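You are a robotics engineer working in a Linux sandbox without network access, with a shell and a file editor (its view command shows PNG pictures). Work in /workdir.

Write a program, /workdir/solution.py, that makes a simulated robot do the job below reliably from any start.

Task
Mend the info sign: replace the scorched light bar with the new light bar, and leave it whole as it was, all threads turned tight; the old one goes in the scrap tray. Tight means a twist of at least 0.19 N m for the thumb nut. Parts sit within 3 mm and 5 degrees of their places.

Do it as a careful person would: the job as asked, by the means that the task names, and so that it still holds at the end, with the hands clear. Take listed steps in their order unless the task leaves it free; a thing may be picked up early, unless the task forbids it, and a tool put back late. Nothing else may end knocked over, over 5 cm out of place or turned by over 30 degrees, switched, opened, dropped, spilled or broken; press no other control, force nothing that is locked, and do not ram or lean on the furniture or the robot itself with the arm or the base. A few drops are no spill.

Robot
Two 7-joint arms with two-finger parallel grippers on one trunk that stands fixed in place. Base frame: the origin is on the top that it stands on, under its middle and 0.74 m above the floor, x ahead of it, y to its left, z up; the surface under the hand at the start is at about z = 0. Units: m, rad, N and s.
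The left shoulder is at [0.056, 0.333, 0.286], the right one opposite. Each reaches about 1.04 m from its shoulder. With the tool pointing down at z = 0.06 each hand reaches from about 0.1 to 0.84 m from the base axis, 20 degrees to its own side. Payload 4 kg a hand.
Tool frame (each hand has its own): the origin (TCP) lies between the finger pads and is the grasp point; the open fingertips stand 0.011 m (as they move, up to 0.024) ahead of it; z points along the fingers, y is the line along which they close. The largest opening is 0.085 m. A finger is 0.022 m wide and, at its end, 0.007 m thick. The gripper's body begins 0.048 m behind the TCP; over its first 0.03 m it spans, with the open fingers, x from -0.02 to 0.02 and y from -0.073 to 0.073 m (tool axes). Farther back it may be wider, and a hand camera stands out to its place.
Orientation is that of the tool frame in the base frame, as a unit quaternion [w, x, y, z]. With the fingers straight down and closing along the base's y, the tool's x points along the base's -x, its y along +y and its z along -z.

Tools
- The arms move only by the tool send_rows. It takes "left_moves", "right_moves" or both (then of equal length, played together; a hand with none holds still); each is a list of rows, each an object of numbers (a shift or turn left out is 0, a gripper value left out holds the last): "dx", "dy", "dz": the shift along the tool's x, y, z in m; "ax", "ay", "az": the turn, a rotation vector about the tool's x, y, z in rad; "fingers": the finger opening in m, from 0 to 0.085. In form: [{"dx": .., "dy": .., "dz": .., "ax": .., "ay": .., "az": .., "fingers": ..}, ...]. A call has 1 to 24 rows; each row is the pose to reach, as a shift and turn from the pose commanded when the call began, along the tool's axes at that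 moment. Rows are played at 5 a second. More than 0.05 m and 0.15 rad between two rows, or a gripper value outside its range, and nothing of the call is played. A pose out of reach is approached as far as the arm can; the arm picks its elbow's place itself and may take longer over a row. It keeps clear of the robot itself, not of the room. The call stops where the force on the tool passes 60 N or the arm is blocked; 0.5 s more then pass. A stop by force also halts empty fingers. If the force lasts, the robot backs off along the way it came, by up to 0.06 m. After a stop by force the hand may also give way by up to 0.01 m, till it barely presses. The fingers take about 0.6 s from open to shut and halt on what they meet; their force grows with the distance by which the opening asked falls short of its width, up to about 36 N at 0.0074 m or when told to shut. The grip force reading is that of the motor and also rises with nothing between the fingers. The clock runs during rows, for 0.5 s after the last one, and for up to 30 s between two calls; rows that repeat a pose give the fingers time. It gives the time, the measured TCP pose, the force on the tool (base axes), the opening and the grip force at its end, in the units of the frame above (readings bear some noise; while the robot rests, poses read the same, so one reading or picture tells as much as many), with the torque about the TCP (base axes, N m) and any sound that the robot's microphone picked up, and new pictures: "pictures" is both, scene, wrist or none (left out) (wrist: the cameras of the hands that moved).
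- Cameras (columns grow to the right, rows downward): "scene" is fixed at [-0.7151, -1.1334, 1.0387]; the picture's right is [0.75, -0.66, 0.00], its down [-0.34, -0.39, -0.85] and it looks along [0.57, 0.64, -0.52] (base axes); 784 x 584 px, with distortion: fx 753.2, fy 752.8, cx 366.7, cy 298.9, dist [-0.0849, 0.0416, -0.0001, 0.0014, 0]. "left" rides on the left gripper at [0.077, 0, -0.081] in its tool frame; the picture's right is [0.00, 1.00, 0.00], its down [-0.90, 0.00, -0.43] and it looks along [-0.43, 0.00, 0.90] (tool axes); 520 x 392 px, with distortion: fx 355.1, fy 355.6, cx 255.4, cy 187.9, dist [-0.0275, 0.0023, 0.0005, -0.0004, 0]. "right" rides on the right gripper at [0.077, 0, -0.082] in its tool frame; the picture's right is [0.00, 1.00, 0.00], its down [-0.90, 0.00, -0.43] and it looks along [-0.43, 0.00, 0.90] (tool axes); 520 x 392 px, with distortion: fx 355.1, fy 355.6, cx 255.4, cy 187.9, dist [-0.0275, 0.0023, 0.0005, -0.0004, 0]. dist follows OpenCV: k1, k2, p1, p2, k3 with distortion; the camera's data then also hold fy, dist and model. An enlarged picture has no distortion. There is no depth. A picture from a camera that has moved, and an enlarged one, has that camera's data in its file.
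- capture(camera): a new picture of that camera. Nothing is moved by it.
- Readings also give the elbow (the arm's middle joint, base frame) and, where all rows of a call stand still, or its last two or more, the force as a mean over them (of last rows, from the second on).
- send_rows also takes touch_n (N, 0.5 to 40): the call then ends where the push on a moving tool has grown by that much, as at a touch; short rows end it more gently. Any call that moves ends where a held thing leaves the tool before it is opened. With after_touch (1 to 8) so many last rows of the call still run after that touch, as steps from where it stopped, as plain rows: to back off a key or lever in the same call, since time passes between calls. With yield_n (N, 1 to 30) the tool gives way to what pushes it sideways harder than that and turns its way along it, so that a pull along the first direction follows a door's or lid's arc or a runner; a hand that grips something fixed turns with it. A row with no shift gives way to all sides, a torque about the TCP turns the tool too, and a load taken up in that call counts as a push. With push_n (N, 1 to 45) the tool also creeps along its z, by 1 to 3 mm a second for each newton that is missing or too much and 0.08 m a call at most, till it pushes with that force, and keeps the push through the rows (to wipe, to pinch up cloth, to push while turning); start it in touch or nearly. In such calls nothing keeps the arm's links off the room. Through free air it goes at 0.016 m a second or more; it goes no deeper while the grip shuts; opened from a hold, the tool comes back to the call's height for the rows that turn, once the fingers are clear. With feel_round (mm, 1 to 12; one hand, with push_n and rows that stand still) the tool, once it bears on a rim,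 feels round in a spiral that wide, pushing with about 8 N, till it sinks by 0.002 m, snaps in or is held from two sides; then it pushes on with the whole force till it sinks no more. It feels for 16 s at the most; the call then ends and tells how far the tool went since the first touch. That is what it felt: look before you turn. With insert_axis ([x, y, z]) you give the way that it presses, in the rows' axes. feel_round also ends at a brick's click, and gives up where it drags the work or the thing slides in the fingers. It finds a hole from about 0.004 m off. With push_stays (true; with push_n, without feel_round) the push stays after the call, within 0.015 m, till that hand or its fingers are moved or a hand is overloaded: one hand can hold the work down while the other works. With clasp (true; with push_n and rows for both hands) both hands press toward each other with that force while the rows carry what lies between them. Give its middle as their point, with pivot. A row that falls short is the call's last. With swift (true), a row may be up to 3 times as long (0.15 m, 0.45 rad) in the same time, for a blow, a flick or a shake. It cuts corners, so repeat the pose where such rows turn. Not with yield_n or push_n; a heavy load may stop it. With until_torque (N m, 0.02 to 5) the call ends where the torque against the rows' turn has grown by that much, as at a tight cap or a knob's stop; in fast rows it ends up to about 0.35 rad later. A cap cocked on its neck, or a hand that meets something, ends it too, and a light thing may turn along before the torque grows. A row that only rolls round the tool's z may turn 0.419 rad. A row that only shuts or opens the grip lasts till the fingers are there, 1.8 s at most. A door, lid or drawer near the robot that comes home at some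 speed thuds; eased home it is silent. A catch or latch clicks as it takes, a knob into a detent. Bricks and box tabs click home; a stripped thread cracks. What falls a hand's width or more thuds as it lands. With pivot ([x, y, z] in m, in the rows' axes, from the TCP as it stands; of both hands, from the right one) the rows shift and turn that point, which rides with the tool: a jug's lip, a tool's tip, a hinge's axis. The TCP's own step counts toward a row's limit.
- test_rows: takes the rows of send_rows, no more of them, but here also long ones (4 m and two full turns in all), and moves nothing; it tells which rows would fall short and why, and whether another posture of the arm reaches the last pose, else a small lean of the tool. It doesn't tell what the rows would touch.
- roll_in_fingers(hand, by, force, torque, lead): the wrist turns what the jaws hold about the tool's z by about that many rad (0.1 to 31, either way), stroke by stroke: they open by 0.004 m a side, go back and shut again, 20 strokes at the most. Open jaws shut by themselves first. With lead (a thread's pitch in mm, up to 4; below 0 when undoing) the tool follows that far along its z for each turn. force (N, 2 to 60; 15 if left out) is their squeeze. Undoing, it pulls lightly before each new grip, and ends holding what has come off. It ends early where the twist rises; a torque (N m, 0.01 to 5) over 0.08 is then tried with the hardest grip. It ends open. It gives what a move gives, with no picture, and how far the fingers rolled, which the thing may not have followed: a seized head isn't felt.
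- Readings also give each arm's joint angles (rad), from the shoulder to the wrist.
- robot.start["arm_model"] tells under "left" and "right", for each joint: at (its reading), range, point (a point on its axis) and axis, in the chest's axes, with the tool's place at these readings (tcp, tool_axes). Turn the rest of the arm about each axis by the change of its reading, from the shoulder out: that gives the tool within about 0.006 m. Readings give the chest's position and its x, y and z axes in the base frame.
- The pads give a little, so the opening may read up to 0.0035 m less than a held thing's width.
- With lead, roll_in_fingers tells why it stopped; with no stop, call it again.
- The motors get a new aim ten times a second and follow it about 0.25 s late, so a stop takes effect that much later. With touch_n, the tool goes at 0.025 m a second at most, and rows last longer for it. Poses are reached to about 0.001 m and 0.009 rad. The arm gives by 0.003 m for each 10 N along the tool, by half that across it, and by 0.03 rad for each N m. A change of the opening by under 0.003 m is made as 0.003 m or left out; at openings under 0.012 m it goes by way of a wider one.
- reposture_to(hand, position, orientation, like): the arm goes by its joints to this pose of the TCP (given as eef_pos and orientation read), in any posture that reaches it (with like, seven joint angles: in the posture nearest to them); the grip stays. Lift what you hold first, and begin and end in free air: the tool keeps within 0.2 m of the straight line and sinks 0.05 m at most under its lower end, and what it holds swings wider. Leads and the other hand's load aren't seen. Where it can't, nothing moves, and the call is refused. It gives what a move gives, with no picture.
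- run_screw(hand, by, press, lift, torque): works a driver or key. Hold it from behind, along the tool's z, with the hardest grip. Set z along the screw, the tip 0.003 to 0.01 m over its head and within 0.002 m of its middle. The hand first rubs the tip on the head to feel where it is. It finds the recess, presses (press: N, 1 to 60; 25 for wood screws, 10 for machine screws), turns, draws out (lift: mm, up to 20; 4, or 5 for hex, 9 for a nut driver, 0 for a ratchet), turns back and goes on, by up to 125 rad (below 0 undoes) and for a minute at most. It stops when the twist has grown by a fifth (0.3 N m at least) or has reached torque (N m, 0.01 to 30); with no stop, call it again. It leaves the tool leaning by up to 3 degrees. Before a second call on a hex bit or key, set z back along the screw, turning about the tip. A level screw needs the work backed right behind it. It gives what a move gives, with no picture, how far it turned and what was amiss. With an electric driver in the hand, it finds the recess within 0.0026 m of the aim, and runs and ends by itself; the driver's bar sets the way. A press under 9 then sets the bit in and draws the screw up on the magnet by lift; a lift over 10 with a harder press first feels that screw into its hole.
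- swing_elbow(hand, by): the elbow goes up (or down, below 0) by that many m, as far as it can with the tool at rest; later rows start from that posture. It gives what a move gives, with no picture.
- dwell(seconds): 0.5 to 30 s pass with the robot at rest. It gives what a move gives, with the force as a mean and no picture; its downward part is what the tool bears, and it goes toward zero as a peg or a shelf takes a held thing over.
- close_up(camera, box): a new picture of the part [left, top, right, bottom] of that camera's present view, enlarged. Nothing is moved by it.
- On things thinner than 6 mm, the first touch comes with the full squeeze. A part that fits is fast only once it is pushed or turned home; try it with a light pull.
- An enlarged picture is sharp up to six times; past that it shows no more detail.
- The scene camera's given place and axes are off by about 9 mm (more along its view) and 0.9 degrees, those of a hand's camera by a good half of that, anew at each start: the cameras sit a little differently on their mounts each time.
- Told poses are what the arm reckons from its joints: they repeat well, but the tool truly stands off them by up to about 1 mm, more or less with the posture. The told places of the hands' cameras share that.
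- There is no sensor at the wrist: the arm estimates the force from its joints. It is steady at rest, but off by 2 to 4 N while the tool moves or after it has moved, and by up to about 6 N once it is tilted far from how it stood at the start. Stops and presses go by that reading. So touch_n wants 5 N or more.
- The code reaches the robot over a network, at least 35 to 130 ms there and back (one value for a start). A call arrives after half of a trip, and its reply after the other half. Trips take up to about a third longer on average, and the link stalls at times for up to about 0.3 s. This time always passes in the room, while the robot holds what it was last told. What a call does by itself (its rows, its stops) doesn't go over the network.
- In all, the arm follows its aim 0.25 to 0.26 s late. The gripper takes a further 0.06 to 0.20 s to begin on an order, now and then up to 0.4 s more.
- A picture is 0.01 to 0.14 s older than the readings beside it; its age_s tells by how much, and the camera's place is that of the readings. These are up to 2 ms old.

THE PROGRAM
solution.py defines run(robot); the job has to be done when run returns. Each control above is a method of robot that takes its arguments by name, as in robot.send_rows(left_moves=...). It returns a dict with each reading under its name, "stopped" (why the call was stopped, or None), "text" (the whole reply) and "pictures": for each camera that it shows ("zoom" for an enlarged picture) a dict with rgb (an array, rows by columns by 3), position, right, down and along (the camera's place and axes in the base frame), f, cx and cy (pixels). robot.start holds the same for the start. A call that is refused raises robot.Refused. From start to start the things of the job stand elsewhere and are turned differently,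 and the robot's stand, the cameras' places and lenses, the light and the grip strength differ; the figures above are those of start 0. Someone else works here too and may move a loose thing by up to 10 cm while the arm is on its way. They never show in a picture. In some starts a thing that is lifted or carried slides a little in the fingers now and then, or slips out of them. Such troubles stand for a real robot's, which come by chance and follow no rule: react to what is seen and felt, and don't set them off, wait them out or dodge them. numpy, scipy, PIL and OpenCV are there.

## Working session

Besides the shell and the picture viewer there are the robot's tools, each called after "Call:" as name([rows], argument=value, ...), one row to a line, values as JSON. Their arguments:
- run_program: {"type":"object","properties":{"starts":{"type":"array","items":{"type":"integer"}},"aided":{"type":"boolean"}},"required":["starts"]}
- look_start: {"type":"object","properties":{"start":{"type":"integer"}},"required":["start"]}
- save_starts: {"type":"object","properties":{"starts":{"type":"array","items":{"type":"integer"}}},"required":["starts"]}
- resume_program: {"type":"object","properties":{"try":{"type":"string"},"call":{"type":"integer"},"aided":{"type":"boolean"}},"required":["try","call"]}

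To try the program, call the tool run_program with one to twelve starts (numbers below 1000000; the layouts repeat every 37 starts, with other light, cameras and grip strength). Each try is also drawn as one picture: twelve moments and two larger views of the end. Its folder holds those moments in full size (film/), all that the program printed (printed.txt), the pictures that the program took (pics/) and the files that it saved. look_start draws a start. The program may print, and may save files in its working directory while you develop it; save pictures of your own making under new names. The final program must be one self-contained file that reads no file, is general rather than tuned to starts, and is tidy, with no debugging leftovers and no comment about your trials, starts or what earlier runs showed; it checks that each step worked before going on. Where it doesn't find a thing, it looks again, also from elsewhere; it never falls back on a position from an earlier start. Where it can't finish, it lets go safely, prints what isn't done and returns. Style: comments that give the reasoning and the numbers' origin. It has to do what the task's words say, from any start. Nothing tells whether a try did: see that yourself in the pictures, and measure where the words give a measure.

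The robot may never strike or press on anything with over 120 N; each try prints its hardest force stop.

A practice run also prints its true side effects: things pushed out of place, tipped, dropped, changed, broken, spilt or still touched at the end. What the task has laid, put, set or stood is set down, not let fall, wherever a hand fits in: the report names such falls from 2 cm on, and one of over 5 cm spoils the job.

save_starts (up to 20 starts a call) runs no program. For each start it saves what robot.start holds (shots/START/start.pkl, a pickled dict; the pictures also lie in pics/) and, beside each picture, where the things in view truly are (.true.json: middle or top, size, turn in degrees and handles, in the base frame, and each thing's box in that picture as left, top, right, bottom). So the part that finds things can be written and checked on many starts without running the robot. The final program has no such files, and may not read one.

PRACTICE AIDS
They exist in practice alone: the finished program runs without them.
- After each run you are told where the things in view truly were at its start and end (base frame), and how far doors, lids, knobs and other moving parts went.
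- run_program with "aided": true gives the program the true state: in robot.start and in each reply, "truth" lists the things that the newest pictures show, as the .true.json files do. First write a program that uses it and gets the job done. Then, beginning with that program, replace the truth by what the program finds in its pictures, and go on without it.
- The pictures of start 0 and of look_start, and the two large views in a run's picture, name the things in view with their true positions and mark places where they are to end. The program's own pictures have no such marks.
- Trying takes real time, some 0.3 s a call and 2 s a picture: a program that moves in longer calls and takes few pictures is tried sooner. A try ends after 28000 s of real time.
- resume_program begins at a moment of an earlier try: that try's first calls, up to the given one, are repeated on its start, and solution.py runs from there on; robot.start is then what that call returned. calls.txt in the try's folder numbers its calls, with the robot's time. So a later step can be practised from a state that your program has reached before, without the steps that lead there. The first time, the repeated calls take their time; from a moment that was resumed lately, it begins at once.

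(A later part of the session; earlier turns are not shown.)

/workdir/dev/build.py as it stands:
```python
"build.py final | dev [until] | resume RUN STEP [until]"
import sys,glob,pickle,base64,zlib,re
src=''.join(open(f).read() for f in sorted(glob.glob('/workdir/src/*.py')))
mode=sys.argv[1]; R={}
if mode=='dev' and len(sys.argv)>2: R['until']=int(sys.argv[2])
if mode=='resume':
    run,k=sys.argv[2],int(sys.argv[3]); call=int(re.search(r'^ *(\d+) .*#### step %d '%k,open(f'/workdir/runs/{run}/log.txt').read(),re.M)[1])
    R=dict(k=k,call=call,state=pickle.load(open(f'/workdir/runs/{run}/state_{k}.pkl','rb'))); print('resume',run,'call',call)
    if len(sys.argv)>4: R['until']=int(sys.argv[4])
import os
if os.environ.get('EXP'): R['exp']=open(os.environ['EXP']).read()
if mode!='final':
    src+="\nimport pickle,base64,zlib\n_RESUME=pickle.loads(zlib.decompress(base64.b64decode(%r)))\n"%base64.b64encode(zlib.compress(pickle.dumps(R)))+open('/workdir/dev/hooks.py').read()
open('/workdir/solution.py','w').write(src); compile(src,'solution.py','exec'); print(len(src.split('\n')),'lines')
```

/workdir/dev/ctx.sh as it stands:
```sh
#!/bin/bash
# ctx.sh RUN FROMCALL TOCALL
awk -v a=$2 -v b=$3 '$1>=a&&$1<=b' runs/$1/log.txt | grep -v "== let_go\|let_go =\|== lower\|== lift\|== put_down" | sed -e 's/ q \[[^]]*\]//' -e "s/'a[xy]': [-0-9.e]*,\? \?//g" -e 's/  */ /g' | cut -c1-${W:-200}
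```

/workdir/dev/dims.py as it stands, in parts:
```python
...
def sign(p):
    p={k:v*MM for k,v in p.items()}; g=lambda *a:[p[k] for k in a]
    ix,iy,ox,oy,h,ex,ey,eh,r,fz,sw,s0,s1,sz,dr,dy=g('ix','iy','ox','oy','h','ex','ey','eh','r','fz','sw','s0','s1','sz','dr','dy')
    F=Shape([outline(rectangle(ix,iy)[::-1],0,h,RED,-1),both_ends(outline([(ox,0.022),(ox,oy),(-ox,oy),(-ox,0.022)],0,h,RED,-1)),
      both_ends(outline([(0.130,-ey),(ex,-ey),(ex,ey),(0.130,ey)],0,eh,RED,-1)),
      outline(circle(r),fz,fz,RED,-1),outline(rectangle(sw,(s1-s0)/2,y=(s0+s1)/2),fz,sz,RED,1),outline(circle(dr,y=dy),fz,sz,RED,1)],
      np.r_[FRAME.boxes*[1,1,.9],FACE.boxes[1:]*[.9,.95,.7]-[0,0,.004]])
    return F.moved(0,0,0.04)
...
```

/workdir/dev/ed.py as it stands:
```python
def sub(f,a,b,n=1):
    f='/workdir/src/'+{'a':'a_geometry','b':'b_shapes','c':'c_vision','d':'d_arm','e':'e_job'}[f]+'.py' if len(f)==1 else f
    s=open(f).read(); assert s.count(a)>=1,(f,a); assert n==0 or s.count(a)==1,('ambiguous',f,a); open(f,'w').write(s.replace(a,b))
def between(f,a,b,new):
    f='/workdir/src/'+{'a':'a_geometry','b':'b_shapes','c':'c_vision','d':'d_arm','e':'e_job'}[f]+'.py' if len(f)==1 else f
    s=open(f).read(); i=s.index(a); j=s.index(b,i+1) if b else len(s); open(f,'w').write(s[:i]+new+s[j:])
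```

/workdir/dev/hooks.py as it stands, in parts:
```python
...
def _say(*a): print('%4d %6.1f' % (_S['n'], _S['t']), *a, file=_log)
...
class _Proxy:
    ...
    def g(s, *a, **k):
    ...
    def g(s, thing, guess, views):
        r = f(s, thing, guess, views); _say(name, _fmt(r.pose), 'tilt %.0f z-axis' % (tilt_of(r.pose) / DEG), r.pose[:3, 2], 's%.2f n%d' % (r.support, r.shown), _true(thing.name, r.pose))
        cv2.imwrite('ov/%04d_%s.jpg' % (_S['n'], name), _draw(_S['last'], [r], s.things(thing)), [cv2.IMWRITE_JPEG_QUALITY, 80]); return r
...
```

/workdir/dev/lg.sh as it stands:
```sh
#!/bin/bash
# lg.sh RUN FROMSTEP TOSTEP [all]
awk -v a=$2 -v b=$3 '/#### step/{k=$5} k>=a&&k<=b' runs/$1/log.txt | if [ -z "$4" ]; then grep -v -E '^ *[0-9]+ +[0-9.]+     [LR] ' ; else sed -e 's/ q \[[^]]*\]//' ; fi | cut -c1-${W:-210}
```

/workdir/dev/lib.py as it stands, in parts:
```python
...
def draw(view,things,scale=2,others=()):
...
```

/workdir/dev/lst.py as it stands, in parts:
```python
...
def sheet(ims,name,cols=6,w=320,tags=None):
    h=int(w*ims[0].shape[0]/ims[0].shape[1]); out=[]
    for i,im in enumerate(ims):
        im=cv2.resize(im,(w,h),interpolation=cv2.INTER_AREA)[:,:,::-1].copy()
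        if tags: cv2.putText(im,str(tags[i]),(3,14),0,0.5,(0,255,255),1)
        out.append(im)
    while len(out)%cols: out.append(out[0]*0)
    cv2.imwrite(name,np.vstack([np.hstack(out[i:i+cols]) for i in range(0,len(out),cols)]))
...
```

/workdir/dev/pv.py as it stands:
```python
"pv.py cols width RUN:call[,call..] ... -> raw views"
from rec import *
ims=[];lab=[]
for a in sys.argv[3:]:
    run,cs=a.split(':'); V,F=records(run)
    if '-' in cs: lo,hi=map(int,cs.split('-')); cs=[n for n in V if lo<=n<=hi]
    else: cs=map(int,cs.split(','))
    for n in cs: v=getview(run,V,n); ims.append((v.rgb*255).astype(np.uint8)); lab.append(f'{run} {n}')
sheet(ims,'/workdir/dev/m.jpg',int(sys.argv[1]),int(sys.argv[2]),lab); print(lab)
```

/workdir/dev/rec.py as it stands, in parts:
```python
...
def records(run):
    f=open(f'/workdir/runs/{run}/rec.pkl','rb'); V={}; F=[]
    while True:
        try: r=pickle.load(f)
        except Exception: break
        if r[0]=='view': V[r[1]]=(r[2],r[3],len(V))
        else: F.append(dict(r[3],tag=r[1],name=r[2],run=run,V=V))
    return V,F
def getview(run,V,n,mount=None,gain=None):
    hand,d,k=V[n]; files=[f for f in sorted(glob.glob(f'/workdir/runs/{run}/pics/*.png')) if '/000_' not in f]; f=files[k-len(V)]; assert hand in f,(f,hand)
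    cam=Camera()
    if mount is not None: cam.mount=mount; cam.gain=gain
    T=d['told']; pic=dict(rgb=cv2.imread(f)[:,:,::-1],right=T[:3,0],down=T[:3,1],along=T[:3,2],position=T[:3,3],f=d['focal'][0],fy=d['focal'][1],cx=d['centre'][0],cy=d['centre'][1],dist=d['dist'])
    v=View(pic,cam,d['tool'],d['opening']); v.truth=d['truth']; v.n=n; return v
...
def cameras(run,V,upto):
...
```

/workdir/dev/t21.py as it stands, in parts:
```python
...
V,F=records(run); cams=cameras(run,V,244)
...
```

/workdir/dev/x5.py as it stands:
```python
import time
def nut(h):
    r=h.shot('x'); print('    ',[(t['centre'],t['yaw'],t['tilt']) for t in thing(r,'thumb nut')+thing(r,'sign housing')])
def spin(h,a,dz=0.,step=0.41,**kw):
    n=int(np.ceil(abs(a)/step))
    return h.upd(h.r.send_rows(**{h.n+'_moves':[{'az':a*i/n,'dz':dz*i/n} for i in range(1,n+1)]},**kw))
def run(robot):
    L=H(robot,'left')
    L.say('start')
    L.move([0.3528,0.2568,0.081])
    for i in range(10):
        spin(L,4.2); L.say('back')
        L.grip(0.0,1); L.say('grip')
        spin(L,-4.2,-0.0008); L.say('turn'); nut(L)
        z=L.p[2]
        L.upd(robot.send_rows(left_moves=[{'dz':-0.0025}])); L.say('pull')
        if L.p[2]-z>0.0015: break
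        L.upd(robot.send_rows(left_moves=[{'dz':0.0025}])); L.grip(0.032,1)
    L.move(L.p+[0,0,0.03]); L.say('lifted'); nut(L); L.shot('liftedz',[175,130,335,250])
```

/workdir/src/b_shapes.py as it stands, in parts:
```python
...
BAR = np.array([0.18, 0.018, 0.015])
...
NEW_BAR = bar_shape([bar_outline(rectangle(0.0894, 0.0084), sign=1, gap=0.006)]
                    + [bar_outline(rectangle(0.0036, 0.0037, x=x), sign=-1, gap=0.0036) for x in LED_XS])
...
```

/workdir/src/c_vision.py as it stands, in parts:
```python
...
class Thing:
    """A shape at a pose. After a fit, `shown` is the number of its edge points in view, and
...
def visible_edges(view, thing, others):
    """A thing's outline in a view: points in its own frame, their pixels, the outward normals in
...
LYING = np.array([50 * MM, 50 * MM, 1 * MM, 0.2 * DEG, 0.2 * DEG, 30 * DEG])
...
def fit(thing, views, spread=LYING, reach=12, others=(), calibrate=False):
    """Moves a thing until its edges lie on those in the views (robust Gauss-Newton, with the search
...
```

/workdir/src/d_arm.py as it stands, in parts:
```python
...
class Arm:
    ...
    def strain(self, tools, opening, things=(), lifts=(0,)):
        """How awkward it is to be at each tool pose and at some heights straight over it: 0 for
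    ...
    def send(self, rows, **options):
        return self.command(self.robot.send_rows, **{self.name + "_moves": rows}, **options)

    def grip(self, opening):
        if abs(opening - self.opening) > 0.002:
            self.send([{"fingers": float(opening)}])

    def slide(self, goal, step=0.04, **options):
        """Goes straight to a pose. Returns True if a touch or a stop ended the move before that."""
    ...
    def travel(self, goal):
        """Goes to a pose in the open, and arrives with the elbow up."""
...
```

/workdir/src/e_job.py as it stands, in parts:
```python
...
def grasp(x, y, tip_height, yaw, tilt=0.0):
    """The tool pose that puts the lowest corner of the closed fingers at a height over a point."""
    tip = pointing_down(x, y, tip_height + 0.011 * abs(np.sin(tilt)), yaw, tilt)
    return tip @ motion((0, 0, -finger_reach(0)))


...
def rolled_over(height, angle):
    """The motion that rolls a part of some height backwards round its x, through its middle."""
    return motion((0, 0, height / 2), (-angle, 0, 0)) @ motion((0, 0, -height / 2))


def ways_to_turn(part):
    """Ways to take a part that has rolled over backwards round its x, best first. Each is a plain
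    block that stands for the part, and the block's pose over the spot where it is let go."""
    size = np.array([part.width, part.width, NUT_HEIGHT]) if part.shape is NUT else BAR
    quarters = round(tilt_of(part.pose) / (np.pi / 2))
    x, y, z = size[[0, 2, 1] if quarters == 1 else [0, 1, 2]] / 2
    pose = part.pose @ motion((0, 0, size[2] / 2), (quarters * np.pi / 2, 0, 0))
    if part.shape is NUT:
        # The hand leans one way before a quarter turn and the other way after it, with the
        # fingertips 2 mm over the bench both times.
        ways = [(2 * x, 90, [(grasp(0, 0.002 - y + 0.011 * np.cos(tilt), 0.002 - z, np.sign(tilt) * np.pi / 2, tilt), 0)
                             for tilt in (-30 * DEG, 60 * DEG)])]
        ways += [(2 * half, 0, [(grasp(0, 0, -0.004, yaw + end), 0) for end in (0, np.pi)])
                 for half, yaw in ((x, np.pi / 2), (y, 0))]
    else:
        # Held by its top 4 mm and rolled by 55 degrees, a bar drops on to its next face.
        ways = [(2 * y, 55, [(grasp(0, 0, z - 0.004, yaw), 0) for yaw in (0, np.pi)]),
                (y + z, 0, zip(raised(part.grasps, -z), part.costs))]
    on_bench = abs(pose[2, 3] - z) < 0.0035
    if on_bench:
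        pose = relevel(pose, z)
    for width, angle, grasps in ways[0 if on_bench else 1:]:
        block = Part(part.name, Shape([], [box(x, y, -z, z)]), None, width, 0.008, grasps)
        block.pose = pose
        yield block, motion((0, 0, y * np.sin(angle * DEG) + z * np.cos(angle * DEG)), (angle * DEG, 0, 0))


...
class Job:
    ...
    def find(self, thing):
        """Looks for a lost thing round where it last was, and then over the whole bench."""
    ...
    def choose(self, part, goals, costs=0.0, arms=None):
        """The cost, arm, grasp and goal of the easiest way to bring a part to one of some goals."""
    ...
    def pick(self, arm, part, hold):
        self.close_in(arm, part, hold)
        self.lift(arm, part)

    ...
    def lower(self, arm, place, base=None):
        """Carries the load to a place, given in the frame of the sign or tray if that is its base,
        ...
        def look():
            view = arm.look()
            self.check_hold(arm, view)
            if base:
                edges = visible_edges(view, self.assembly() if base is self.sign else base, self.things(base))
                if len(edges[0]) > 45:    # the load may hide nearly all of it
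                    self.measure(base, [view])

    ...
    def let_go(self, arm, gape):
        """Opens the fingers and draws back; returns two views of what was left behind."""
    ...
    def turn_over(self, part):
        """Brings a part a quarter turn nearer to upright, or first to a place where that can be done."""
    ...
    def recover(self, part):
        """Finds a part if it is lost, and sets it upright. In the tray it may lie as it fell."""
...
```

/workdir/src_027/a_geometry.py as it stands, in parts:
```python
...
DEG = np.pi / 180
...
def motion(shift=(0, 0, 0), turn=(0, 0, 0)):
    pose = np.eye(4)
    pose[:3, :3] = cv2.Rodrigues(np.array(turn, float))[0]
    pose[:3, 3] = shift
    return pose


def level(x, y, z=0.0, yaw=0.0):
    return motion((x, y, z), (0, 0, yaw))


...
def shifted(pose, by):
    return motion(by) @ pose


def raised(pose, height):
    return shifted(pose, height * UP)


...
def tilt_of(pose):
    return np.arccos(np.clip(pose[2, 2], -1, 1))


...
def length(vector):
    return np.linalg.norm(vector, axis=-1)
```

Call:
resume_program(try="027_start0", call=109, aided=true)

```text
start 0: the program ran to its end; ended at 510 s after 91 calls; force stops 0; side effects: none; picture: runs/031_start0/film.png
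truly, at the start (base frame, m): sign housing middle [0.325, 0.187, 0.027], turned -32.0 degrees; new light bar middle [0.279, -0.077, 0.008], turned -74.0 degrees; sign face middle [0.325, 0.187, 0.047], turned -32.0 degrees; sign frame middle [0.325, 0.187, 0.047], turned -32.0 degrees; thumb nut middle [0.202, 0.265, 0.053], turned -32.0 degrees; thumb nut middle [0.447, 0.109, 0.053], turned -32.0 degrees; scrap top [0.348, -0.393, 0.004], turned 7.0 degrees; repair leaflet middle [0.66, -0.216, 0.133], turned -104.0 degrees; scrap tray middle [0.348, -0.393, 0.014], turned 7.0 degrees
truly, at the end (base frame, m): sign housing middle [0.324, 0.188, 0.027], turned -32.0 degrees; new light bar middle [0.212, -0.195, 0.008], turned 120.0 degrees; sign face middle [0.325, 0.188, 0.047], turned -32.0 degrees; sign frame middle [0.324, 0.188, 0.047], turned -32.0 degrees; thumb nut middle [0.202, 0.265, 0.053], turned -32.0 degrees; thumb nut middle [0.462, -0.031, 0.008], turned -3.0 degrees; scrap top [0.348, -0.393, 0.004], turned 7.0 degrees; scrap tray middle [0.348, -0.393, 0.014], turned 7.0 degrees; repair leaflet middle [0.66, -0.216, 0.133], turned -104.0 degrees
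The sign is mended.
```

```bash
cd /workdir && W=200 dev/lg.sh 031_start0 3 9 | grep -v "== l\|let_go\|== cho\|== close\|== ident" | head -90
```

```text
 109    0.0 #### step 3 cpu 0
 109    0.0 == turn_over new bar
 109    0.0    choose = 0.7995 left (-0.0 0.0 27.5 | 0.00 -0.00 0.00) (220.0 -190.0 11.7 | 46.93 -0.00 120.00)
 125  337.8    lower = 0.0006
 132  343.7 == find new bar
 141  364.6 guesses (213.0 -193.4 -2.7 | 0.04 -0.14 120.15) s1.00 n387 bare(171.2 -122.2 -3.1 | 0.05 -1.57 120.35) s0.54 n291 bare(264.9 -284.1 -3.6 | 0.12 1.72 119.34) s0.45 n281 (221.1 -204.1 22.3 |
 152  399.6 close new bar (212.5 -193.6 -2.4 | 0.11 0.15 120.22) d [0.09 0.54 0.28 0.07 0.29 0.07] s0.99 n258 fits 3 TRUE [ 213. -195.] z0 y-60.0 t0
 152  399.6 recognise_bar (212.5 -193.6 -2.4 | 0.11 0.15 120.22) tilt 0 z-axis [0. 0. 1.] s0.99 n258 TRUE [ 213. -195.] z0 y-60.0 t0
 152  399.6 == turn_over new bar
 152  399.6    choose = 0.6527 left (0.0 -0.0 27.5 | 0.00 -0.00 180.00) (220.0 -190.0 11.7 | 46.93 -0.00 120.00)
 171  438.9    lower = 0.0003
 178  445.1 == find new bar
 188  468.6 guesses (212.9 -194.1 -0.9 | 0.11 0.03 120.35) s1.00 n387 (246.2 -251.0 -0.8 | 0.07 -0.04 120.38) s0.61 n387 bare(253.4 -264.0 -6.9 | 0.31 -3.01 119.77) s0.59 n288 bare(229.0 -204.8 20.1 |
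 200  509.9 close new bar (212.0 -193.7 -1.7 | 0.14 0.10 120.32) d [ 0.76  0.54 -0.86  0.03  0.07 -0.03] s0.99 n258 fits 3 TRUE [ 212. -195.] z0 y120.0 t0
 200  509.9 recognise_bar (212.0 -193.7 -1.7 | 0.14 0.10 120.32) tilt 0 z-axis [0. 0. 1.] s0.99 n258 TRUE [ 212. -195.] z0 y120.0 t0
 200  509.9 END cpu 16
```

```bash
cd /workdir && cat > /tmp/x4.py <<'EOF'
bar = job.new_bar
bar.pose = bar.pose @ rolled_over(BAR[2], np.pi); bar.lost = True
block, tipped = next(ways_to_turn(bar))
spots, costs = job.spots(block)
cost, arm, hold, goal = job.choose(block, spots @ tipped, costs)
def tr(tag):
    arm.look(); _say(tag, [(t['centre'], t['foot_top_z'], t['tilt']) for t in _S['truth'] if t['name'] == 'new light bar'])
job.pick(arm, block, hold); tr('picked')
job.lower(arm, goal); tr('touched')
arm.grip(arm.opening + 0.0035); tr('opened')
for k in range(4):
    arm.slide(arm.pose @ motion((0, 0, -0.002)), 0.004); tr('back')
EOF
EXP=/tmp/x4.py python dev/build.py resume 027_start0 3 2
```

```text
resume 027_start0 call 109
1789 lines
```

Call:
resume_program(try="027_start0", call=109, aided=true)

```text
start 0: the program ran to its end; ended at 343 s after 28 calls; force stops 0; side effects: none; picture: runs/032_start0/film.png
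truly, at the start (base frame, m): sign housing middle [0.325, 0.187, 0.027], turned -32.0 degrees; new light bar middle [0.279, -0.077, 0.008], turned -74.0 degrees; sign face middle [0.325, 0.187, 0.047], turned -32.0 degrees; sign frame middle [0.325, 0.187, 0.047], turned -32.0 degrees; thumb nut middle [0.202, 0.265, 0.053], turned -32.0 degrees; thumb nut middle [0.447, 0.109, 0.053], turned -32.0 degrees; scrap top [0.348, -0.393, 0.004], turned 7.0 degrees; repair leaflet middle [0.66, -0.216, 0.133], turned -104.0 degrees; scrap tray middle [0.348, -0.393, 0.014], turned 7.0 degrees
truly, at the end (base frame, m): sign housing middle [0.324, 0.188, 0.027], turned -32.0 degrees; new light bar middle [0.212, -0.195, 0.008], turned -60.0 degrees; sign face middle [0.325, 0.188, 0.047], turned -32.0 degrees; sign frame middle [0.324, 0.188, 0.047], turned -32.0 degrees; thumb nut middle [0.202, 0.265, 0.053], turned -32.0 degrees; scrap top [0.348, -0.393, 0.004], turned 7.0 degrees; scrap tray middle [0.348, -0.393, 0.014], turned 7.0 degrees; repair leaflet middle [0.66, -0.216, 0.133], turned -104.0 degrees
The sign is mended.
```

```bash
cd /workdir && W=200 dev/ctx.sh 032_start0 117 200; python dev/pv.py 3 600 032_start0:126-200
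```

```text
 118 325.8 L send 1x{'dx': -0.0001, 'dz': -0.016} {'touch_n': 8} -> (279.3 -76.8 51.1 | 0.14 -0.18 106.51) F [0.4 1.9 0.4] Tz 0.02 w 0.0179 
 119 325.8 picked [([0.28, -0.077, 0.023], [0.016, 0.031], 0)]
 120 327.0 L send 2x{'dx': -0.0002, 'dy': 0.0002, 'dz': -0.0688} -> (279.5 -76.2 120.9 | 0.14 -0.18 106.51) F [-0.1 0.5 -1.3] Tz -0.09 w 0.0179 
 121 328.5 L repo -> (279.8 -76.6 201.3 | 0.14 -0.18 106.51) F [ 0.1 0.3 -0.7] Tz -0.01 w 0.0179 
 122 332.1 L repo -> (239.6 -178.6 100.0 | 46.96 -0.13 119.76) F [ 0.2 -0.5 0.6] Tz -0.28 w 0.0179 
 124 335.3 L send 2x{'dx': 0.0003, 'dy': -0.0497, 'dz': 0.0349, 'az': -0.0014} {'touch_n': 8} -> (239.2 -179.0 39.8 | 46.99 -0.23 120.33) F [0.7 0. 0.7] Tz -0.2 w 0.0179 
 126 337.9 L send 11x{'dx': 0.0001, 'dy': -0.0168, 'dz': 0.0117} {'touch_n': 6} -> (239.0 -179.3 27.7 | 46.99 -0.23 120.33) F [1.8 0.4 3.1] Tz -0.23 w 0.0179 STOP stopped in row 9 (left hand): the for
 126 337.9 lower = 0.0004
 127 337.9 touched [([0.221, -0.19, 0.011], [-0.001, 0.023], 55)]
 128 339.1 L send 1x{'fingers': 0.0214} -> (239.1 -179.2 28.5 | 47.10 -0.06 120.16) F [0.1 0.8 5.1] Tz -0.11 w 0.0208 
 129 339.1 opened [([0.212, -0.195, 0.008], [0.0, 0.015], 0)]
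 130 340.0 L send 1x{'dz': -0.002} -> (240.8 -177.4 29.1 | 47.10 -0.06 120.16) F [ 0.8 -0.2 2.6] Tz -0.34 w 0.0208 
 131 340.0 back [([0.212, -0.195, 0.008], [0.0, 0.015], 0)]
 132 341.0 L send 1x{'dz': -0.002} -> (242.3 -177.1 30.0 | 47.05 -0.11 120.16) F [0.9 0.4 1.1] Tz -0.3 w 0.0211 
 133 341.0 back [([0.212, -0.195, 0.008], [0.0, 0.015], 0)]
 134 342.0 L send 1x{'dz': -0.002} -> (243.8 -177.2 31.4 | 47.02 -0.02 120.16) F [0.4 0.4 1.4] Tz -0.28 w 0.0211 
 135 342.0 back [([0.212, -0.195, 0.008], [0.0, 0.015], 0)]
 136 343.0 L send 1x{'dz': -0.002} -> (245.1 -175.7 32.4 | 47.05 -0.11 120.16) F [1.1 0.3 2. ] Tz -0.3 w 0.0211 
 137 343.0 back [([0.212, -0.195, 0.008], [0.0, 0.015], 0)]
 137 343.0 END cpu 1
['032_start0 127', '032_start0 129', '032_start0 131', '032_start0 133', '032_start0 135', '032_start0 137']
```

```bash
cd /workdir && python - <<'EOF'
import sys; sys.path.insert(0,'/workdir/dev')
from ed import *
sub('e','''        # Held by its top 4 mm and rolled by 55 degrees, a bar drops on to its next face.
        ways = [(2 * y, 55, [(grasp(0, 0, z - 0.004, yaw), 0) for yaw in (0, np.pi)]),''','''        # Rolled 11 degrees past its tipping point, a bar drops on to its next face. It is held by
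        # its top 3 mm, or the lower finger would meet the bench first.
        ways = [(2 * y, np.arctan(y / z) / DEG + 11, [(grasp(0, 0, z - 0.003, yaw), 0) for yaw in (0, np.pi)]),''')
EOF
cat /tmp/x4.py > /tmp/x5.py; cat >> /tmp/x5.py <<'EOF'
job.let_go(arm, arm.opening); bar.pose = block.pose; job.find(bar)
if tilt_of(bar.pose) > 1:
    bar.pose = bar.pose @ rolled_over(BAR[2], np.pi) @ level(0, 0, 0, np.pi)
    job.turn_over(bar); job.find(bar)
    job.recover(bar)
EOF
EXP=/tmp/x5.py python dev/build.py resume 027_start0 3 2
```

```text
resume 027_start0 call 109
1790 lines
```

Call:
resume_program(try="027_start0", call=109, aided=true)

```text
start 0: the program ran to its end; ended at 325 s after 7 calls; force stops 0; side effects: is bar1 is still touched; picture: runs/033_start0/film.png
truly, at the start (base frame, m): sign housing middle [0.325, 0.187, 0.027], turned -32.0 degrees; new light bar middle [0.279, -0.077, 0.008], turned -74.0 degrees; sign face middle [0.325, 0.187, 0.047], turned -32.0 degrees; sign frame middle [0.325, 0.187, 0.047], turned -32.0 degrees; thumb nut middle [0.202, 0.265, 0.053], turned -32.0 degrees; thumb nut middle [0.447, 0.109, 0.053], turned -32.0 degrees; scrap top [0.348, -0.393, 0.004], turned 7.0 degrees; repair leaflet middle [0.66, -0.216, 0.133], turned -104.0 degrees; scrap tray middle [0.348, -0.393, 0.014], turned 7.0 degrees
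truly, at the end (base frame, m): sign housing middle [0.324, 0.188, 0.027], turned -32.0 degrees; new light bar middle [0.288, -0.076, 0.007], turned -71.0 degrees; sign face middle [0.325, 0.188, 0.047], turned -32.0 degrees; sign frame middle [0.324, 0.188, 0.047], turned -32.0 degrees; thumb nut middle [0.202, 0.265, 0.053], turned -32.0 degrees; thumb nut middle [0.462, -0.031, 0.008], turned -3.0 degrees; scrap top [0.348, -0.393, 0.004], turned 7.0 degrees; scrap tray middle [0.348, -0.393, 0.014], turned 7.0 degrees; repair leaflet middle [0.66, -0.216, 0.133], turned -104.0 degrees
Traceback (most recent call last):
  File "solution.py", line 1787, in run
    try: _run(p)
         ~~~~^^^
  File "solution.py", line 1651, in run
    if not job.carry_out(step):
           ~~~~~~~~~~~~~^^^^^^
  File "solution.py", line 1775, in _carry2
    if _S['k'] == _RESUME.get('k') and _RESUME.get('exp'): exec(_RESUME['exp'], dict(globals(), job=s))
                                                           ~~~~^^^^^^^^^^^^^^^^^^^^^^^^^^^^^^^^^^^^^^^^
  File "<string>", line 8, in <module>
  File "solution.py", line 1298, in pick
    self.close_in(arm, part, hold)
    ~~~~~~~~~~~~~^^^^^^^^^^^^^^^^^
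  File "solution.py", line 1723, in g
    try: r = f(s, *a, **k)
             ~^^^^^^^^^^^^
  File "solution.py", line 1283, in close_in
    raise Trouble(f"the fingers didn't close on the {part.name}")
<run_path>.Trouble: the fingers didn't close on the new bar
```

```bash
cd /workdir && W=200 dev/lg.sh 033_start0 3 9 | grep -v "== l\|let_go\|== cho\|== close\|== ident" | head -90
```

```text
 109    0.0 #### step 3 cpu 0
 109    0.0    choose = 1.4709 left (-0.0 0.0 28.5 | 0.00 -0.00 0.00) (220.0 -190.0 11.5 | 50.21 -0.00 120.00)
 116  324.6 TROUBLE the fingers didn't close on the new bar
 116  324.6 CRASH Traceback (most recent call last):
  File "solution.py", line 1787, in run
    try: _run(p)
         ~~~~^^^
  File "solution.py", line 1651, in run
    if not job.carry_out(step):
           ~~~~~~~~~~~~~^^^^^^
  File "solution.py", line 1775, in _carry2
    if _S['k'] == _RESUME.get('k') and _RESUME.get('exp'): exec(_RESUME['exp'], dict(globals(), job=s))
                                                           ~~~~^^^^^^^^^^^^^^^^^^^^^^^^^^^^^^^^^^^^^^^^
  File "<string>", line 8, in <module>
  File "solution.py", line 1298, in pick
    self.close_in(arm, part, hold)
    ~~~~~~~~~~~~~^^^^^^^^^^^^^^^^^
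  File "solution.py", line 1723, in g
    try: r = f(s, *a, **k)
             ~^^^^^^^^^^^^
  File "solution.py", line 1283, in close_in
    raise Trouble(f"the fingers didn't close on the {part.name}")
<run_path>.Trouble: the fingers didn't close on the new bar

 116  324.6 END cpu 1
```

```bash
cd /workdir && python - <<'EOF'
import sys; sys.path.insert(0,'/workdir/dev')
from ed import *
between('e','        # Rolled 11 degrees','                (y + z, 0,','''        # Rolled 11 degrees past its tipping point, a bar drops on to its next face. It is held by
        # its top third, or the lower finger would meet the bench first.
        ways = [(2 * y, np.arctan(y / z) / DEG + 11, [(grasp(0, 0, z / 3, yaw), 0) for yaw in (0, np.pi)]),
''')
between('e','            arm.grip(arm.opening + 0.0035)','            self.let_go(arm, arm.opening)','''            # Barely opened and drawn away flat, the fingers keep it from falling back.
            arm.send([{"fingers": arm.opening + 0.0015}])
            away = -arm.pose[:3, 2] * (1, 1, 0.2)
            arm.slide(shifted(arm.pose, 0.025 * away / length(away)), 0.004)
''')
EOF
cat > /tmp/x5.py <<'EOF'
bar = job.new_bar
bar.pose = bar.pose @ rolled_over(BAR[2], np.pi); bar.lost = True
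block, tipped = next(ways_to_turn(bar))
spots, costs = job.spots(block)
cost, arm, hold, goal = job.choose(block, spots @ tipped, costs)
def tr(tag):
    arm.look(); _say(tag, [(t['centre'], t['foot_top_z'], t['tilt']) for t in _S['truth'] if t['name'] == 'new light bar'])
job.pick(arm, block, hold); tr('picked')
job.lower(arm, goal); tr('touched')
arm.send([{"fingers": arm.opening + 0.0015}]); tr('opened')
away = -arm.pose[:3, 2] * (1, 1, 0.2)
for k in range(4):
    arm.slide(shifted(arm.pose, 0.004 * away / length(away)), 0.004); tr('back')
job.let_go(arm, arm.opening); bar.pose = block.pose; job.find(bar)
if tilt_of(bar.pose) > 1:
    bar.pose = bar.pose @ rolled_over(BAR[2], np.pi) @ level(0, 0, 0, np.pi)
    job.turn_over(bar); job.find(bar)
    job.recover(bar)
EOF
EXP=/tmp/x5.py python dev/build.py resume 027_start0 3 2
```

```text
resume 027_start0 call 109
1792 lines
```

Call:
resume_program(try="027_start0", call=109, aided=true)

```text
start 0: the program ran to its end; ended at 404 s after 54 calls; force stops 0; side effects: none; picture: runs/034_start0/film.png
truly, at the start (base frame, m): sign housing middle [0.325, 0.187, 0.027], turned -32.0 degrees; new light bar middle [0.279, -0.077, 0.008], turned -74.0 degrees; sign face middle [0.325, 0.187, 0.047], turned -32.0 degrees; sign frame middle [0.325, 0.187, 0.047], turned -32.0 degrees; thumb nut middle [0.202, 0.265, 0.053], turned -32.0 degrees; thumb nut middle [0.447, 0.109, 0.053], turned -32.0 degrees; scrap top [0.348, -0.393, 0.004], turned 7.0 degrees; repair leaflet middle [0.66, -0.216, 0.133], turned -104.0 degrees; scrap tray middle [0.348, -0.393, 0.014], turned 7.0 degrees
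truly, at the end (base frame, m): sign housing middle [0.324, 0.188, 0.027], turned -32.0 degrees; new light bar middle [0.212, -0.194, 0.008], turned -60.0 degrees; sign face middle [0.325, 0.188, 0.047], turned -32.0 degrees; sign frame middle [0.324, 0.188, 0.047], turned -32.0 degrees; thumb nut middle [0.202, 0.265, 0.053], turned -32.0 degrees; thumb nut middle [0.462, -0.031, 0.008], turned -3.0 degrees; scrap top [0.348, -0.393, 0.004], turned 7.0 degrees; scrap tray middle [0.348, -0.393, 0.014], turned 7.0 degrees; repair leaflet middle [0.66, -0.216, 0.133], turned -104.0 degrees
The sign is mended.
```

```bash
cd /workdir && W=200 dev/lg.sh 034_start0 3 9 | grep -v "== l\|let_go\|== cho\|== close\|== ident" | head -90
```

```text
 109    0.0 #### step 3 cpu 0
 109    0.0    choose = 1.5616 left (-0.0 0.0 26.5 | 0.00 -0.00 0.00) (220.0 -190.0 11.5 | 50.21 -0.00 120.00)
 119  325.7 picked [([0.28, -0.076, 0.024], [0.016, 0.031], 0)]
 126  337.9    lower = 0.0028
 127  337.9 touched [([0.221, -0.189, 0.014], [0.002, 0.026], 61)]
 129  339.4 opened [([0.212, -0.194, 0.008], [0.0, 0.015], 0)]
 131  340.4 back [([0.212, -0.194, 0.008], [0.0, 0.015], 0)]
 133  341.3 back [([0.212, -0.194, 0.008], [0.0, 0.015], 0)]
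 135  342.5 back [([0.212, -0.194, 0.008], [0.0, 0.015], 0)]
 137  343.7 back [([0.212, -0.194, 0.008], [0.0, 0.015], 0)]
 142  347.3 == find new bar
 151  368.2 guesses (211.6 -192.5 -3.1 | 0.06 -0.14 119.66) s0.99 n387 (220.4 -203.7 23.2 | 0.08 5.30 119.93) s0.41 n387 bare(161.0 -101.7 -6.7 | 0.06 0.71 118.96) s0.44 n291 bare(262.5 -283.9 -4.1 | 
 163  403.6 close new bar (211.9 -192.9 -2.6 | 0.10 0.16 119.75) d [-0.39 -0.04  0.54  0.04  0.3   0.09] s0.99 n258 fits 3 TRUE [ 212. -194.] z0 y-60.0 t0
 163  403.6 recognise_bar (211.9 -192.9 -2.6 | 0.10 0.16 119.75) tilt 0 z-axis [0. 0. 1.] s0.99 n258 TRUE [ 212. -194.] z0 y-60.0 t0
 163  403.6 END cpu 8
```

```bash
cd /workdir && python - <<'EOF'
import sys; sys.path.insert(0,'/workdir/dev')
from ed import *
between('e','            # Barely opened','            self.let_go(arm, arm.opening)','''            arm.grip(arm.opening + 0.0035)    # the lower finger is close to the bench
            arm.slide(arm.pose @ motion((0, 0, -0.015)), 0.004)
''')
EOF
cat > /tmp/x5.py <<'EOF'
bar = job.new_bar
def tr(tag):
    arm.look(); r = [(t['centre'], t['foot_top_z'], t['tilt']) for t in _S['truth'] if t['name'] == 'new light bar']; _say(tag, r); return r
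for angle in (100, 120, 80):
    goals = np.array([level(x, y, 0.10, yaw) @ motion(turn=(angle * DEG, 0, 0)) for x, y in ((0.33, -0.15), (0.4, -0.15)) for yaw in np.arange(12) * np.pi / 6])
    _, arm, hold, goal = job.choose(bar, goals)
    job.pick(arm, bar, hold)
    arm.travel(raised(goal @ hold, 0.06)); arm.slide(raised(goal @ hold, -0.015))
    arm.load = None; arm.grip(0.04); arm.send([{'dz': -0.06}] * 2, swift=True); tr('dropped')
    arm.slide(raised(arm.pose, 0.1))
    bar.lost = True; job.find(bar)
    if tilt_of(bar.pose) > 1: break
job.recover(bar)
EOF
EXP=/tmp/x5.py python dev/build.py resume 027_start0 3 2
```

```text
resume 027_start0 call 109
1790 lines
```

Call:
resume_program(try="027_start0", call=109, aided=true)

```text
start 0: the program ran to its end; ended at 341 s after 15 calls; force stops 0; side effects: is bar1 is still touched; picture: runs/035_start0/film.png
truly, at the start (base frame, m): sign housing middle [0.325, 0.187, 0.027], turned -32.0 degrees; new light bar middle [0.279, -0.077, 0.008], turned -74.0 degrees; sign face middle [0.325, 0.187, 0.047], turned -32.0 degrees; sign frame middle [0.325, 0.187, 0.047], turned -32.0 degrees; thumb nut middle [0.202, 0.265, 0.053], turned -32.0 degrees; thumb nut middle [0.447, 0.109, 0.053], turned -32.0 degrees; scrap top [0.348, -0.393, 0.004], turned 7.0 degrees; repair leaflet middle [0.66, -0.216, 0.133], turned -104.0 degrees; scrap tray middle [0.348, -0.393, 0.014], turned 7.0 degrees
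truly, at the end (base frame, m): sign housing middle [0.324, 0.188, 0.027], turned -32.0 degrees; new light bar middle [0.279, -0.076, 0.174], turned -74.0 degrees; sign face middle [0.325, 0.188, 0.047], turned -32.0 degrees; sign frame middle [0.324, 0.188, 0.047], turned -32.0 degrees; thumb nut middle [0.202, 0.265, 0.053], turned -32.0 degrees; thumb nut middle [0.462, -0.031, 0.008], turned -3.0 degrees; scrap top [0.348, -0.393, 0.004], turned 7.0 degrees; scrap tray middle [0.348, -0.393, 0.014], turned 7.0 degrees; repair leaflet middle [0.66, -0.216, 0.133], turned -104.0 degrees
Traceback (most recent call last):
  File "solution.py", line 1787, in run
    try: _run(p)
         ~~~~^^^
  File "solution.py", line 1651, in run
    if not job.carry_out(step):
           ~~~~~~~~~~~~~^^^^^^
  File "solution.py", line 1775, in _carry2
    if _S['k'] == _RESUME.get('k') and _RESUME.get('exp'): exec(_RESUME['exp'], dict(globals(), job=s))
                                                           ~~~~^^^^^^^^^^^^^^^^^^^^^^^^^^^^^^^^^^^^^^^^
  File "<string>", line 8, in <module>
  File "solution.py", line 796, in travel
    self.fail(goal, "couldn't go its way")
    ~~~~~~~~~^^^^^^^^^^^^^^^^^^^^^^^^^^^^^
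  File "solution.py", line 763, in fail
    raise Trouble(f"the {self.name} arm {how}")
<run_path>.Trouble: the right arm couldn't go its way
```

```bash
cd /workdir && W=200 dev/lg.sh 035_start0 3 9 | grep -v "== l\|let_go\|== cho\|== close\|== ident" | head -70
```

```text
 109    0.0 #### step 3 cpu 0
 109    0.0    choose = 2.3862 right (-8.0 0.0 30.3 | 0.00 28.65 0.00) (400.0 -150.0 100.0 | 56.43 -0.00 30.00)
 114  330.6 measure new bar (279.2 -76.2 -0.1 | 0.00 -0.00 106.39) d [ 0.2   0.08 -0.1   0.   -0.   -0.12] s1.00 n111 fits 3 TRUE [279. -77.] z0 y-74.0 t0
 116  332.0 measure new bar (279.3 -76.2 -0.3 | -0.00 -0.02 106.40) d [-0.02 -0.07 -0.27  0.   -0.02  0.02] s1.00 n204 fits 3 TRUE [279. -77.] z0 y-74.0 t0
 120  336.8 check_hold new bar (280.2 -76.0 -0.4 | 0.00 -0.18 106.26) d [-0.06 -0.93 -0.12  0.   -0.16 -0.14] s0.96 n67 fits 3 TRUE [280. -77.] z0 y-74.0 t0
 124  340.8 REFUSED reposture_to it found no way there; nothing moved {'hand': 'right', 'position': [0.3920159440200383, -0.12017120939223203, 0.15474113271583378], 'orientation': [0.6716705904138982,
 124  340.8 CRASH Traceback (most recent call last):
  File "solution.py", line 1787, in run
    try: _run(p)
         ~~~~^^^
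  File "solution.py", line 1651, in run
    if not job.carry_out(step):
           ~~~~~~~~~~~~~^^^^^^
  File "solution.py", line 1775, in _carry2
    if _S['k'] == _RESUME.get('k') and _RESUME.get('exp'): exec(_RESUME['exp'], dict(globals(), job=s))
                                                           ~~~~^^^^^^^^^^^^^^^^^^^^^^^^^^^^^^^^^^^^^^^^
  File "<string>", line 8, in <module>
  File "solution.py", line 796, in travel
    self.fail(goal, "couldn't go its way")
    ~~~~~~~~~^^^^^^^^^^^^^^^^^^^^^^^^^^^^^
  File "solution.py", line 763, in fail
    raise Trouble(f"the {self.name} arm {how}")
<run_path>.Trouble: the right arm couldn't go its way

 124  340.8 END cpu 1
```

```bash
cd /workdir && cat > /tmp/x5.py <<'EOF'
bar = job.new_bar
def tr(tag):
    arm.look(); r = [(t['centre'], t['foot_top_z'], t['tilt']) for t in _S['truth'] if t['name'] == 'new light bar']; _say(tag, r); return r
for angle, h in ((90, 0.065), (85, 0.09), (80, 0.05)):
    arm = job.arms[0]
    hold = min([level(0, 0, 0, yaw) @ grasp(0, 0, 0.003, 0) for yaw in (0, np.pi)], key=lambda g: arm.strain(bar.pose @ g, 0.03)[0])
    job.pick(arm, bar, hold)
    goals = [level(0.3, -0.14, 0.1, yaw) @ motion(turn=(s * 55 * DEG, 0, 0)) for yaw in np.arange(12) * np.pi / 6 for s in (1, -1)]
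    ends = [g @ motion(turn=(np.sign(g[2, 1]) * (angle - 55) * DEG, 0, 0)) for g in goals]
    k = np.argmin(arm.strain(np.array(goals) @ hold, 0.03) + arm.strain(np.array(ends) @ hold, 0.03))
    arm.travel(goals[k] @ hold); arm.slide(ends[k] @ hold); arm.slide(raised(ends[k] @ hold, h - 0.1))
    arm.load = None; arm.grip(0.03); arm.send([{'dz': -0.06}] * 2, swift=True); tr('dropped')
    arm.slide(raised(arm.pose, 0.1))
    bar.lost = True; job.find(bar)
    if tilt_of(bar.pose) > 1: break
job.recover(bar)
EOF
EXP=/tmp/x5.py python dev/build.py resume 027_start0 3 2
```

```text
resume 027_start0 call 109
1790 lines
```

Call:
resume_program(try="027_start0", call=109, aided=true)

```text
start 0: the program ran to its end; ended at 622 s after 152 calls; force stops 0; side effects: is bar1 is still touched; picture: runs/036_start0/film.png
truly, at the start (base frame, m): sign housing middle [0.325, 0.187, 0.027], turned -32.0 degrees; new light bar middle [0.279, -0.077, 0.008], turned -74.0 degrees; sign face middle [0.325, 0.187, 0.047], turned -32.0 degrees; sign frame middle [0.325, 0.187, 0.047], turned -32.0 degrees; thumb nut middle [0.202, 0.265, 0.053], turned -32.0 degrees; thumb nut middle [0.447, 0.109, 0.053], turned -32.0 degrees; scrap top [0.348, -0.393, 0.004], turned 7.0 degrees; repair leaflet middle [0.66, -0.216, 0.133], turned -104.0 degrees; scrap tray middle [0.348, -0.393, 0.014], turned 7.0 degrees
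truly, at the end (base frame, m): sign housing middle [0.325, 0.188, 0.027], turned -32.0 degrees; new light bar middle [0.194, -0.194, 0.009], turned -60.0 degrees; sign face middle [0.325, 0.188, 0.047], turned -32.0 degrees; sign frame middle [0.325, 0.188, 0.047], turned -32.0 degrees; thumb nut middle [0.202, 0.265, 0.053], turned -32.0 degrees; thumb nut middle [0.462, -0.031, 0.008], turned -3.0 degrees; scrap top [0.348, -0.393, 0.004], turned 7.0 degrees; scrap tray middle [0.348, -0.393, 0.014], turned 7.0 degrees
Traceback (most recent call last):
  File "solution.py", line 1787, in run
    try: _run(p)
         ~~~~^^^
  File "solution.py", line 1651, in run
    if not job.carry_out(step):
           ~~~~~~~~~~~~~^^^^^^
  File "solution.py", line 1775, in _carry2
    if _S['k'] == _RESUME.get('k') and _RESUME.get('exp'): exec(_RESUME['exp'], dict(globals(), job=s))
                                                           ~~~~^^^^^^^^^^^^^^^^^^^^^^^^^^^^^^^^^^^^^^^^
  File "<string>", line 16, in <module>
  File "solution.py", line 1598, in recover
    self.turn_over(part)
    ~~~~~~~~~~~~~~^^^^^^
  File "solution.py", line 1723, in g
    try: r = f(s, *a, **k)
             ~^^^^^^^^^^^^
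  File "solution.py", line 1412, in turn_over
    self.pick(arm, block, hold)
    ~~~~~~~~~^^^^^^^^^^^^^^^^^^
  File "solution.py", line 1298, in pick
    self.close_in(arm, part, hold)
    ~~~~~~~~~~~~~^^^^^^^^^^^^^^^^^
  File "solution.py", line 1723, in g
    try: r = f(s, *a, **k)
             ~^^^^^^^^^^^^
  File "solution.py", line 1283, in close_in
    raise Trouble(f"the fingers didn't close on the {part.name}")
<run_path>.Trouble: the fingers didn't close on the new bar
```

```bash
cd /workdir && W=200 dev/lg.sh 036_start0 3 9 | grep -v "== l\|let_go\|== cho\|== close\|== ident\|measure\|check_h" | head -70
```

```text
 109    0.0 #### step 3 cpu 0
 126  337.2 dropped [([0.336, -0.08, 0.082], [0.073, 0.092], 90)]
 127  338.6 == find new bar
 137  361.1 guesses bare(164.9 -115.7 -4.7 | -0.32 -0.05 70.29) s1.00 n291 bare(193.2 -36.6 -4.6 | -0.18 -0.01 70.25) s0.55 n291 bare(136.0 -196.5 -4.9 | -0.17 -0.28 70.32) s0.51 n291 bare(129.6 -214.
 141  378.5 close new bar (166.8 -118.1 -1.2 | -0.34 -0.14 70.22) d [-1.57 -2.63  3.47 -0.02 -0.09 -0.07] s0.31 n258 fits 3 TRUE [ 166. -117.] z0 y-110.0 t90
 150  396.6 recognise_bar (167.1 -116.4 16.2 | 0.24 0.11 -109.73) tilt 180 z-axis [ 0.  0. -1.] s1.00 n194 TRUE [ 166. -117.] z0 y-110.0 t90
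 150  396.6 == turn_over new bar
 150  396.6    choose = 1.4668 left (-0.0 0.0 26.5 | 0.00 -0.00 0.00) (200.0 -170.0 11.5 | 50.21 -0.00 120.00)
 166  418.8    lower = 0.0014
 173  425.2 == find new bar
 182  447.0 guesses bare(191.2 -175.8 -3.2 | -0.05 -0.04 120.03) s1.00 n291 bare(147.1 -99.5 -3.4 | -0.02 0.06 119.99) s0.49 n291 bare(326.4 -335.8 28.0 | -0.00 -0.26 7.34) s0.50 n270 bare(240.4 -261.
 193  482.2 close new bar (190.0 -174.9 -3.1 | -0.01 0.10 119.95) d [ 1.32  0.57  0.03  0.03  0.14 -0.07] s0.35 n258 fits 3 TRUE [ 191. -177.] z0 y-60.0 t90
 201  499.9 recognise_bar (190.7 -175.4 14.7 | 0.02 -0.35 -60.07) tilt 180 z-axis [ 0.   -0.01 -1.  ] s1.00 n194 TRUE [ 191. -177.] z0 y-60.0 t90
 201  499.9 == turn_over new bar
 201  499.9    choose = 1.3907 left (-0.0 0.0 26.5 | 0.00 -0.00 0.00) (200.0 -190.0 11.5 | 50.21 -0.00 120.00)
 217  526.2    lower = 0.0017
 224  532.2 == find new bar
 233  553.0 guesses bare(193.8 -193.7 -3.2 | -0.02 -0.02 120.18) s1.00 n291 bare(238.5 -270.6 -3.1 | -0.00 0.07 120.19) s0.51 n284 bare(149.6 -117.6 -3.6 | -0.00 0.35 120.12) s0.49 n291 bare(327.1 -33
 244  590.0 close new bar (193.0 -193.1 -2.3 | 0.01 0.16 120.11) d [ 0.96  0.36  0.93  0.03  0.18 -0.07] s0.34 n258 fits 3 TRUE [ 194. -195.] z0 y-60.0 t90
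 253  608.6 recognise_bar (193.9 -193.7 15.3 | -0.04 -0.11 -59.89) tilt 180 z-axis [ 0. -0. -1.] s1.00 n194 TRUE [ 194. -195.] z0 y-60.0 t90
 253  608.6 == turn_over new bar
 253  608.6    choose = 1.3709 left (-0.0 0.0 26.5 | 0.00 -0.00 0.00) (200.0 -190.0 11.5 | 50.21 -0.00 120.00)
 261  621.8 TROUBLE the fingers didn't close on the new bar
 261  621.8 CRASH Traceback (most recent call last):
  File "solution.py", line 1787, in run
    try: _run(p)
         ~~~~^^^
  File "solution.py", line 1651, in run
    if not job.carry_out(step):
           ~~~~~~~~~~~~~^^^^^^
  File "solution.py", line 1775, in _carry2
    if _S['k'] == _RESUME.get('k') and _RESUME.get('exp'): exec(_RESUME['exp'], dict(globals(), job=s))
                                                           ~~~~^^^^^^^^^^^^^^^^^^^^^^^^^^^^^^^^^^^^^^^^
  File "<string>", line 16, in <module>
  File "solution.py", line 1598, in recover
    self.turn_over(part)
    ~~~~~~~~~~~~~~^^^^^^
  File "solution.py", line 1723, in g
    try: r = f(s, *a, **k)
             ~^^^^^^^^^^^^
  File "solution.py", line 1412, in turn_over
    self.pick(arm, block, hold)
    ~~~~~~~~~^^^^^^^^^^^^^^^^^^
  File "solution.py", line 1298, in pick
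    self.close_in(arm, part, hold)
    ~~~~~~~~~~~~~^^^^^^^^^^^^^^^^^
  File "solution.py", line 1723, in g
    try: r = f(s, *a, **k)
             ~^^^^^^^^^^^^
  File "solution.py", line 1283, in close_in
    raise Trouble(f"the fingers didn't close on the {part.name}")
<run_path>.Trouble: the fingers didn't close on the new bar

 261  621.8 END cpu 25
```

```bash
cd /workdir && cat > dev/t24.py <<'EOF'
from rec import *
run='036_start0'; V,F=records(run); cams=cameras('027_start0',records('027_start0')[0],100)
ims=[];lab=[]
for lo,hi,P in ((142,150,level(.1665,-.117,0,70.2*DEG)),(194,201,level(.1907,-.1754,0,120*DEG))):
    views=[getview(run,V,n,*cams[V[n][0]]) for n in V if lo<=n<=hi]
    R=[fit(Thing(NEW_BAR,P@level(0,0,0.0015,yaw)@rolled_over(BAR[2],np.pi/2)),views,LYING) for yaw in (0,np.pi)]
    print([(t.support,t.shown) for t in R])
    ims+=[draw(v,R[:1]) if visible_edges(v,R[0],[])[0].size else draw(v,R[1:]) for v in views]
sheet(ims,'/workdir/dev/m.jpg',2,900)
EOF
python dev/t24.py
```

```text
[(np.float64(0.20382165605095542), 157), (np.float64(0.5849056603773585), 159)]
[(np.float64(0.15384615384615385), 156), (np.float64(0.5849056603773585), 159)]
```

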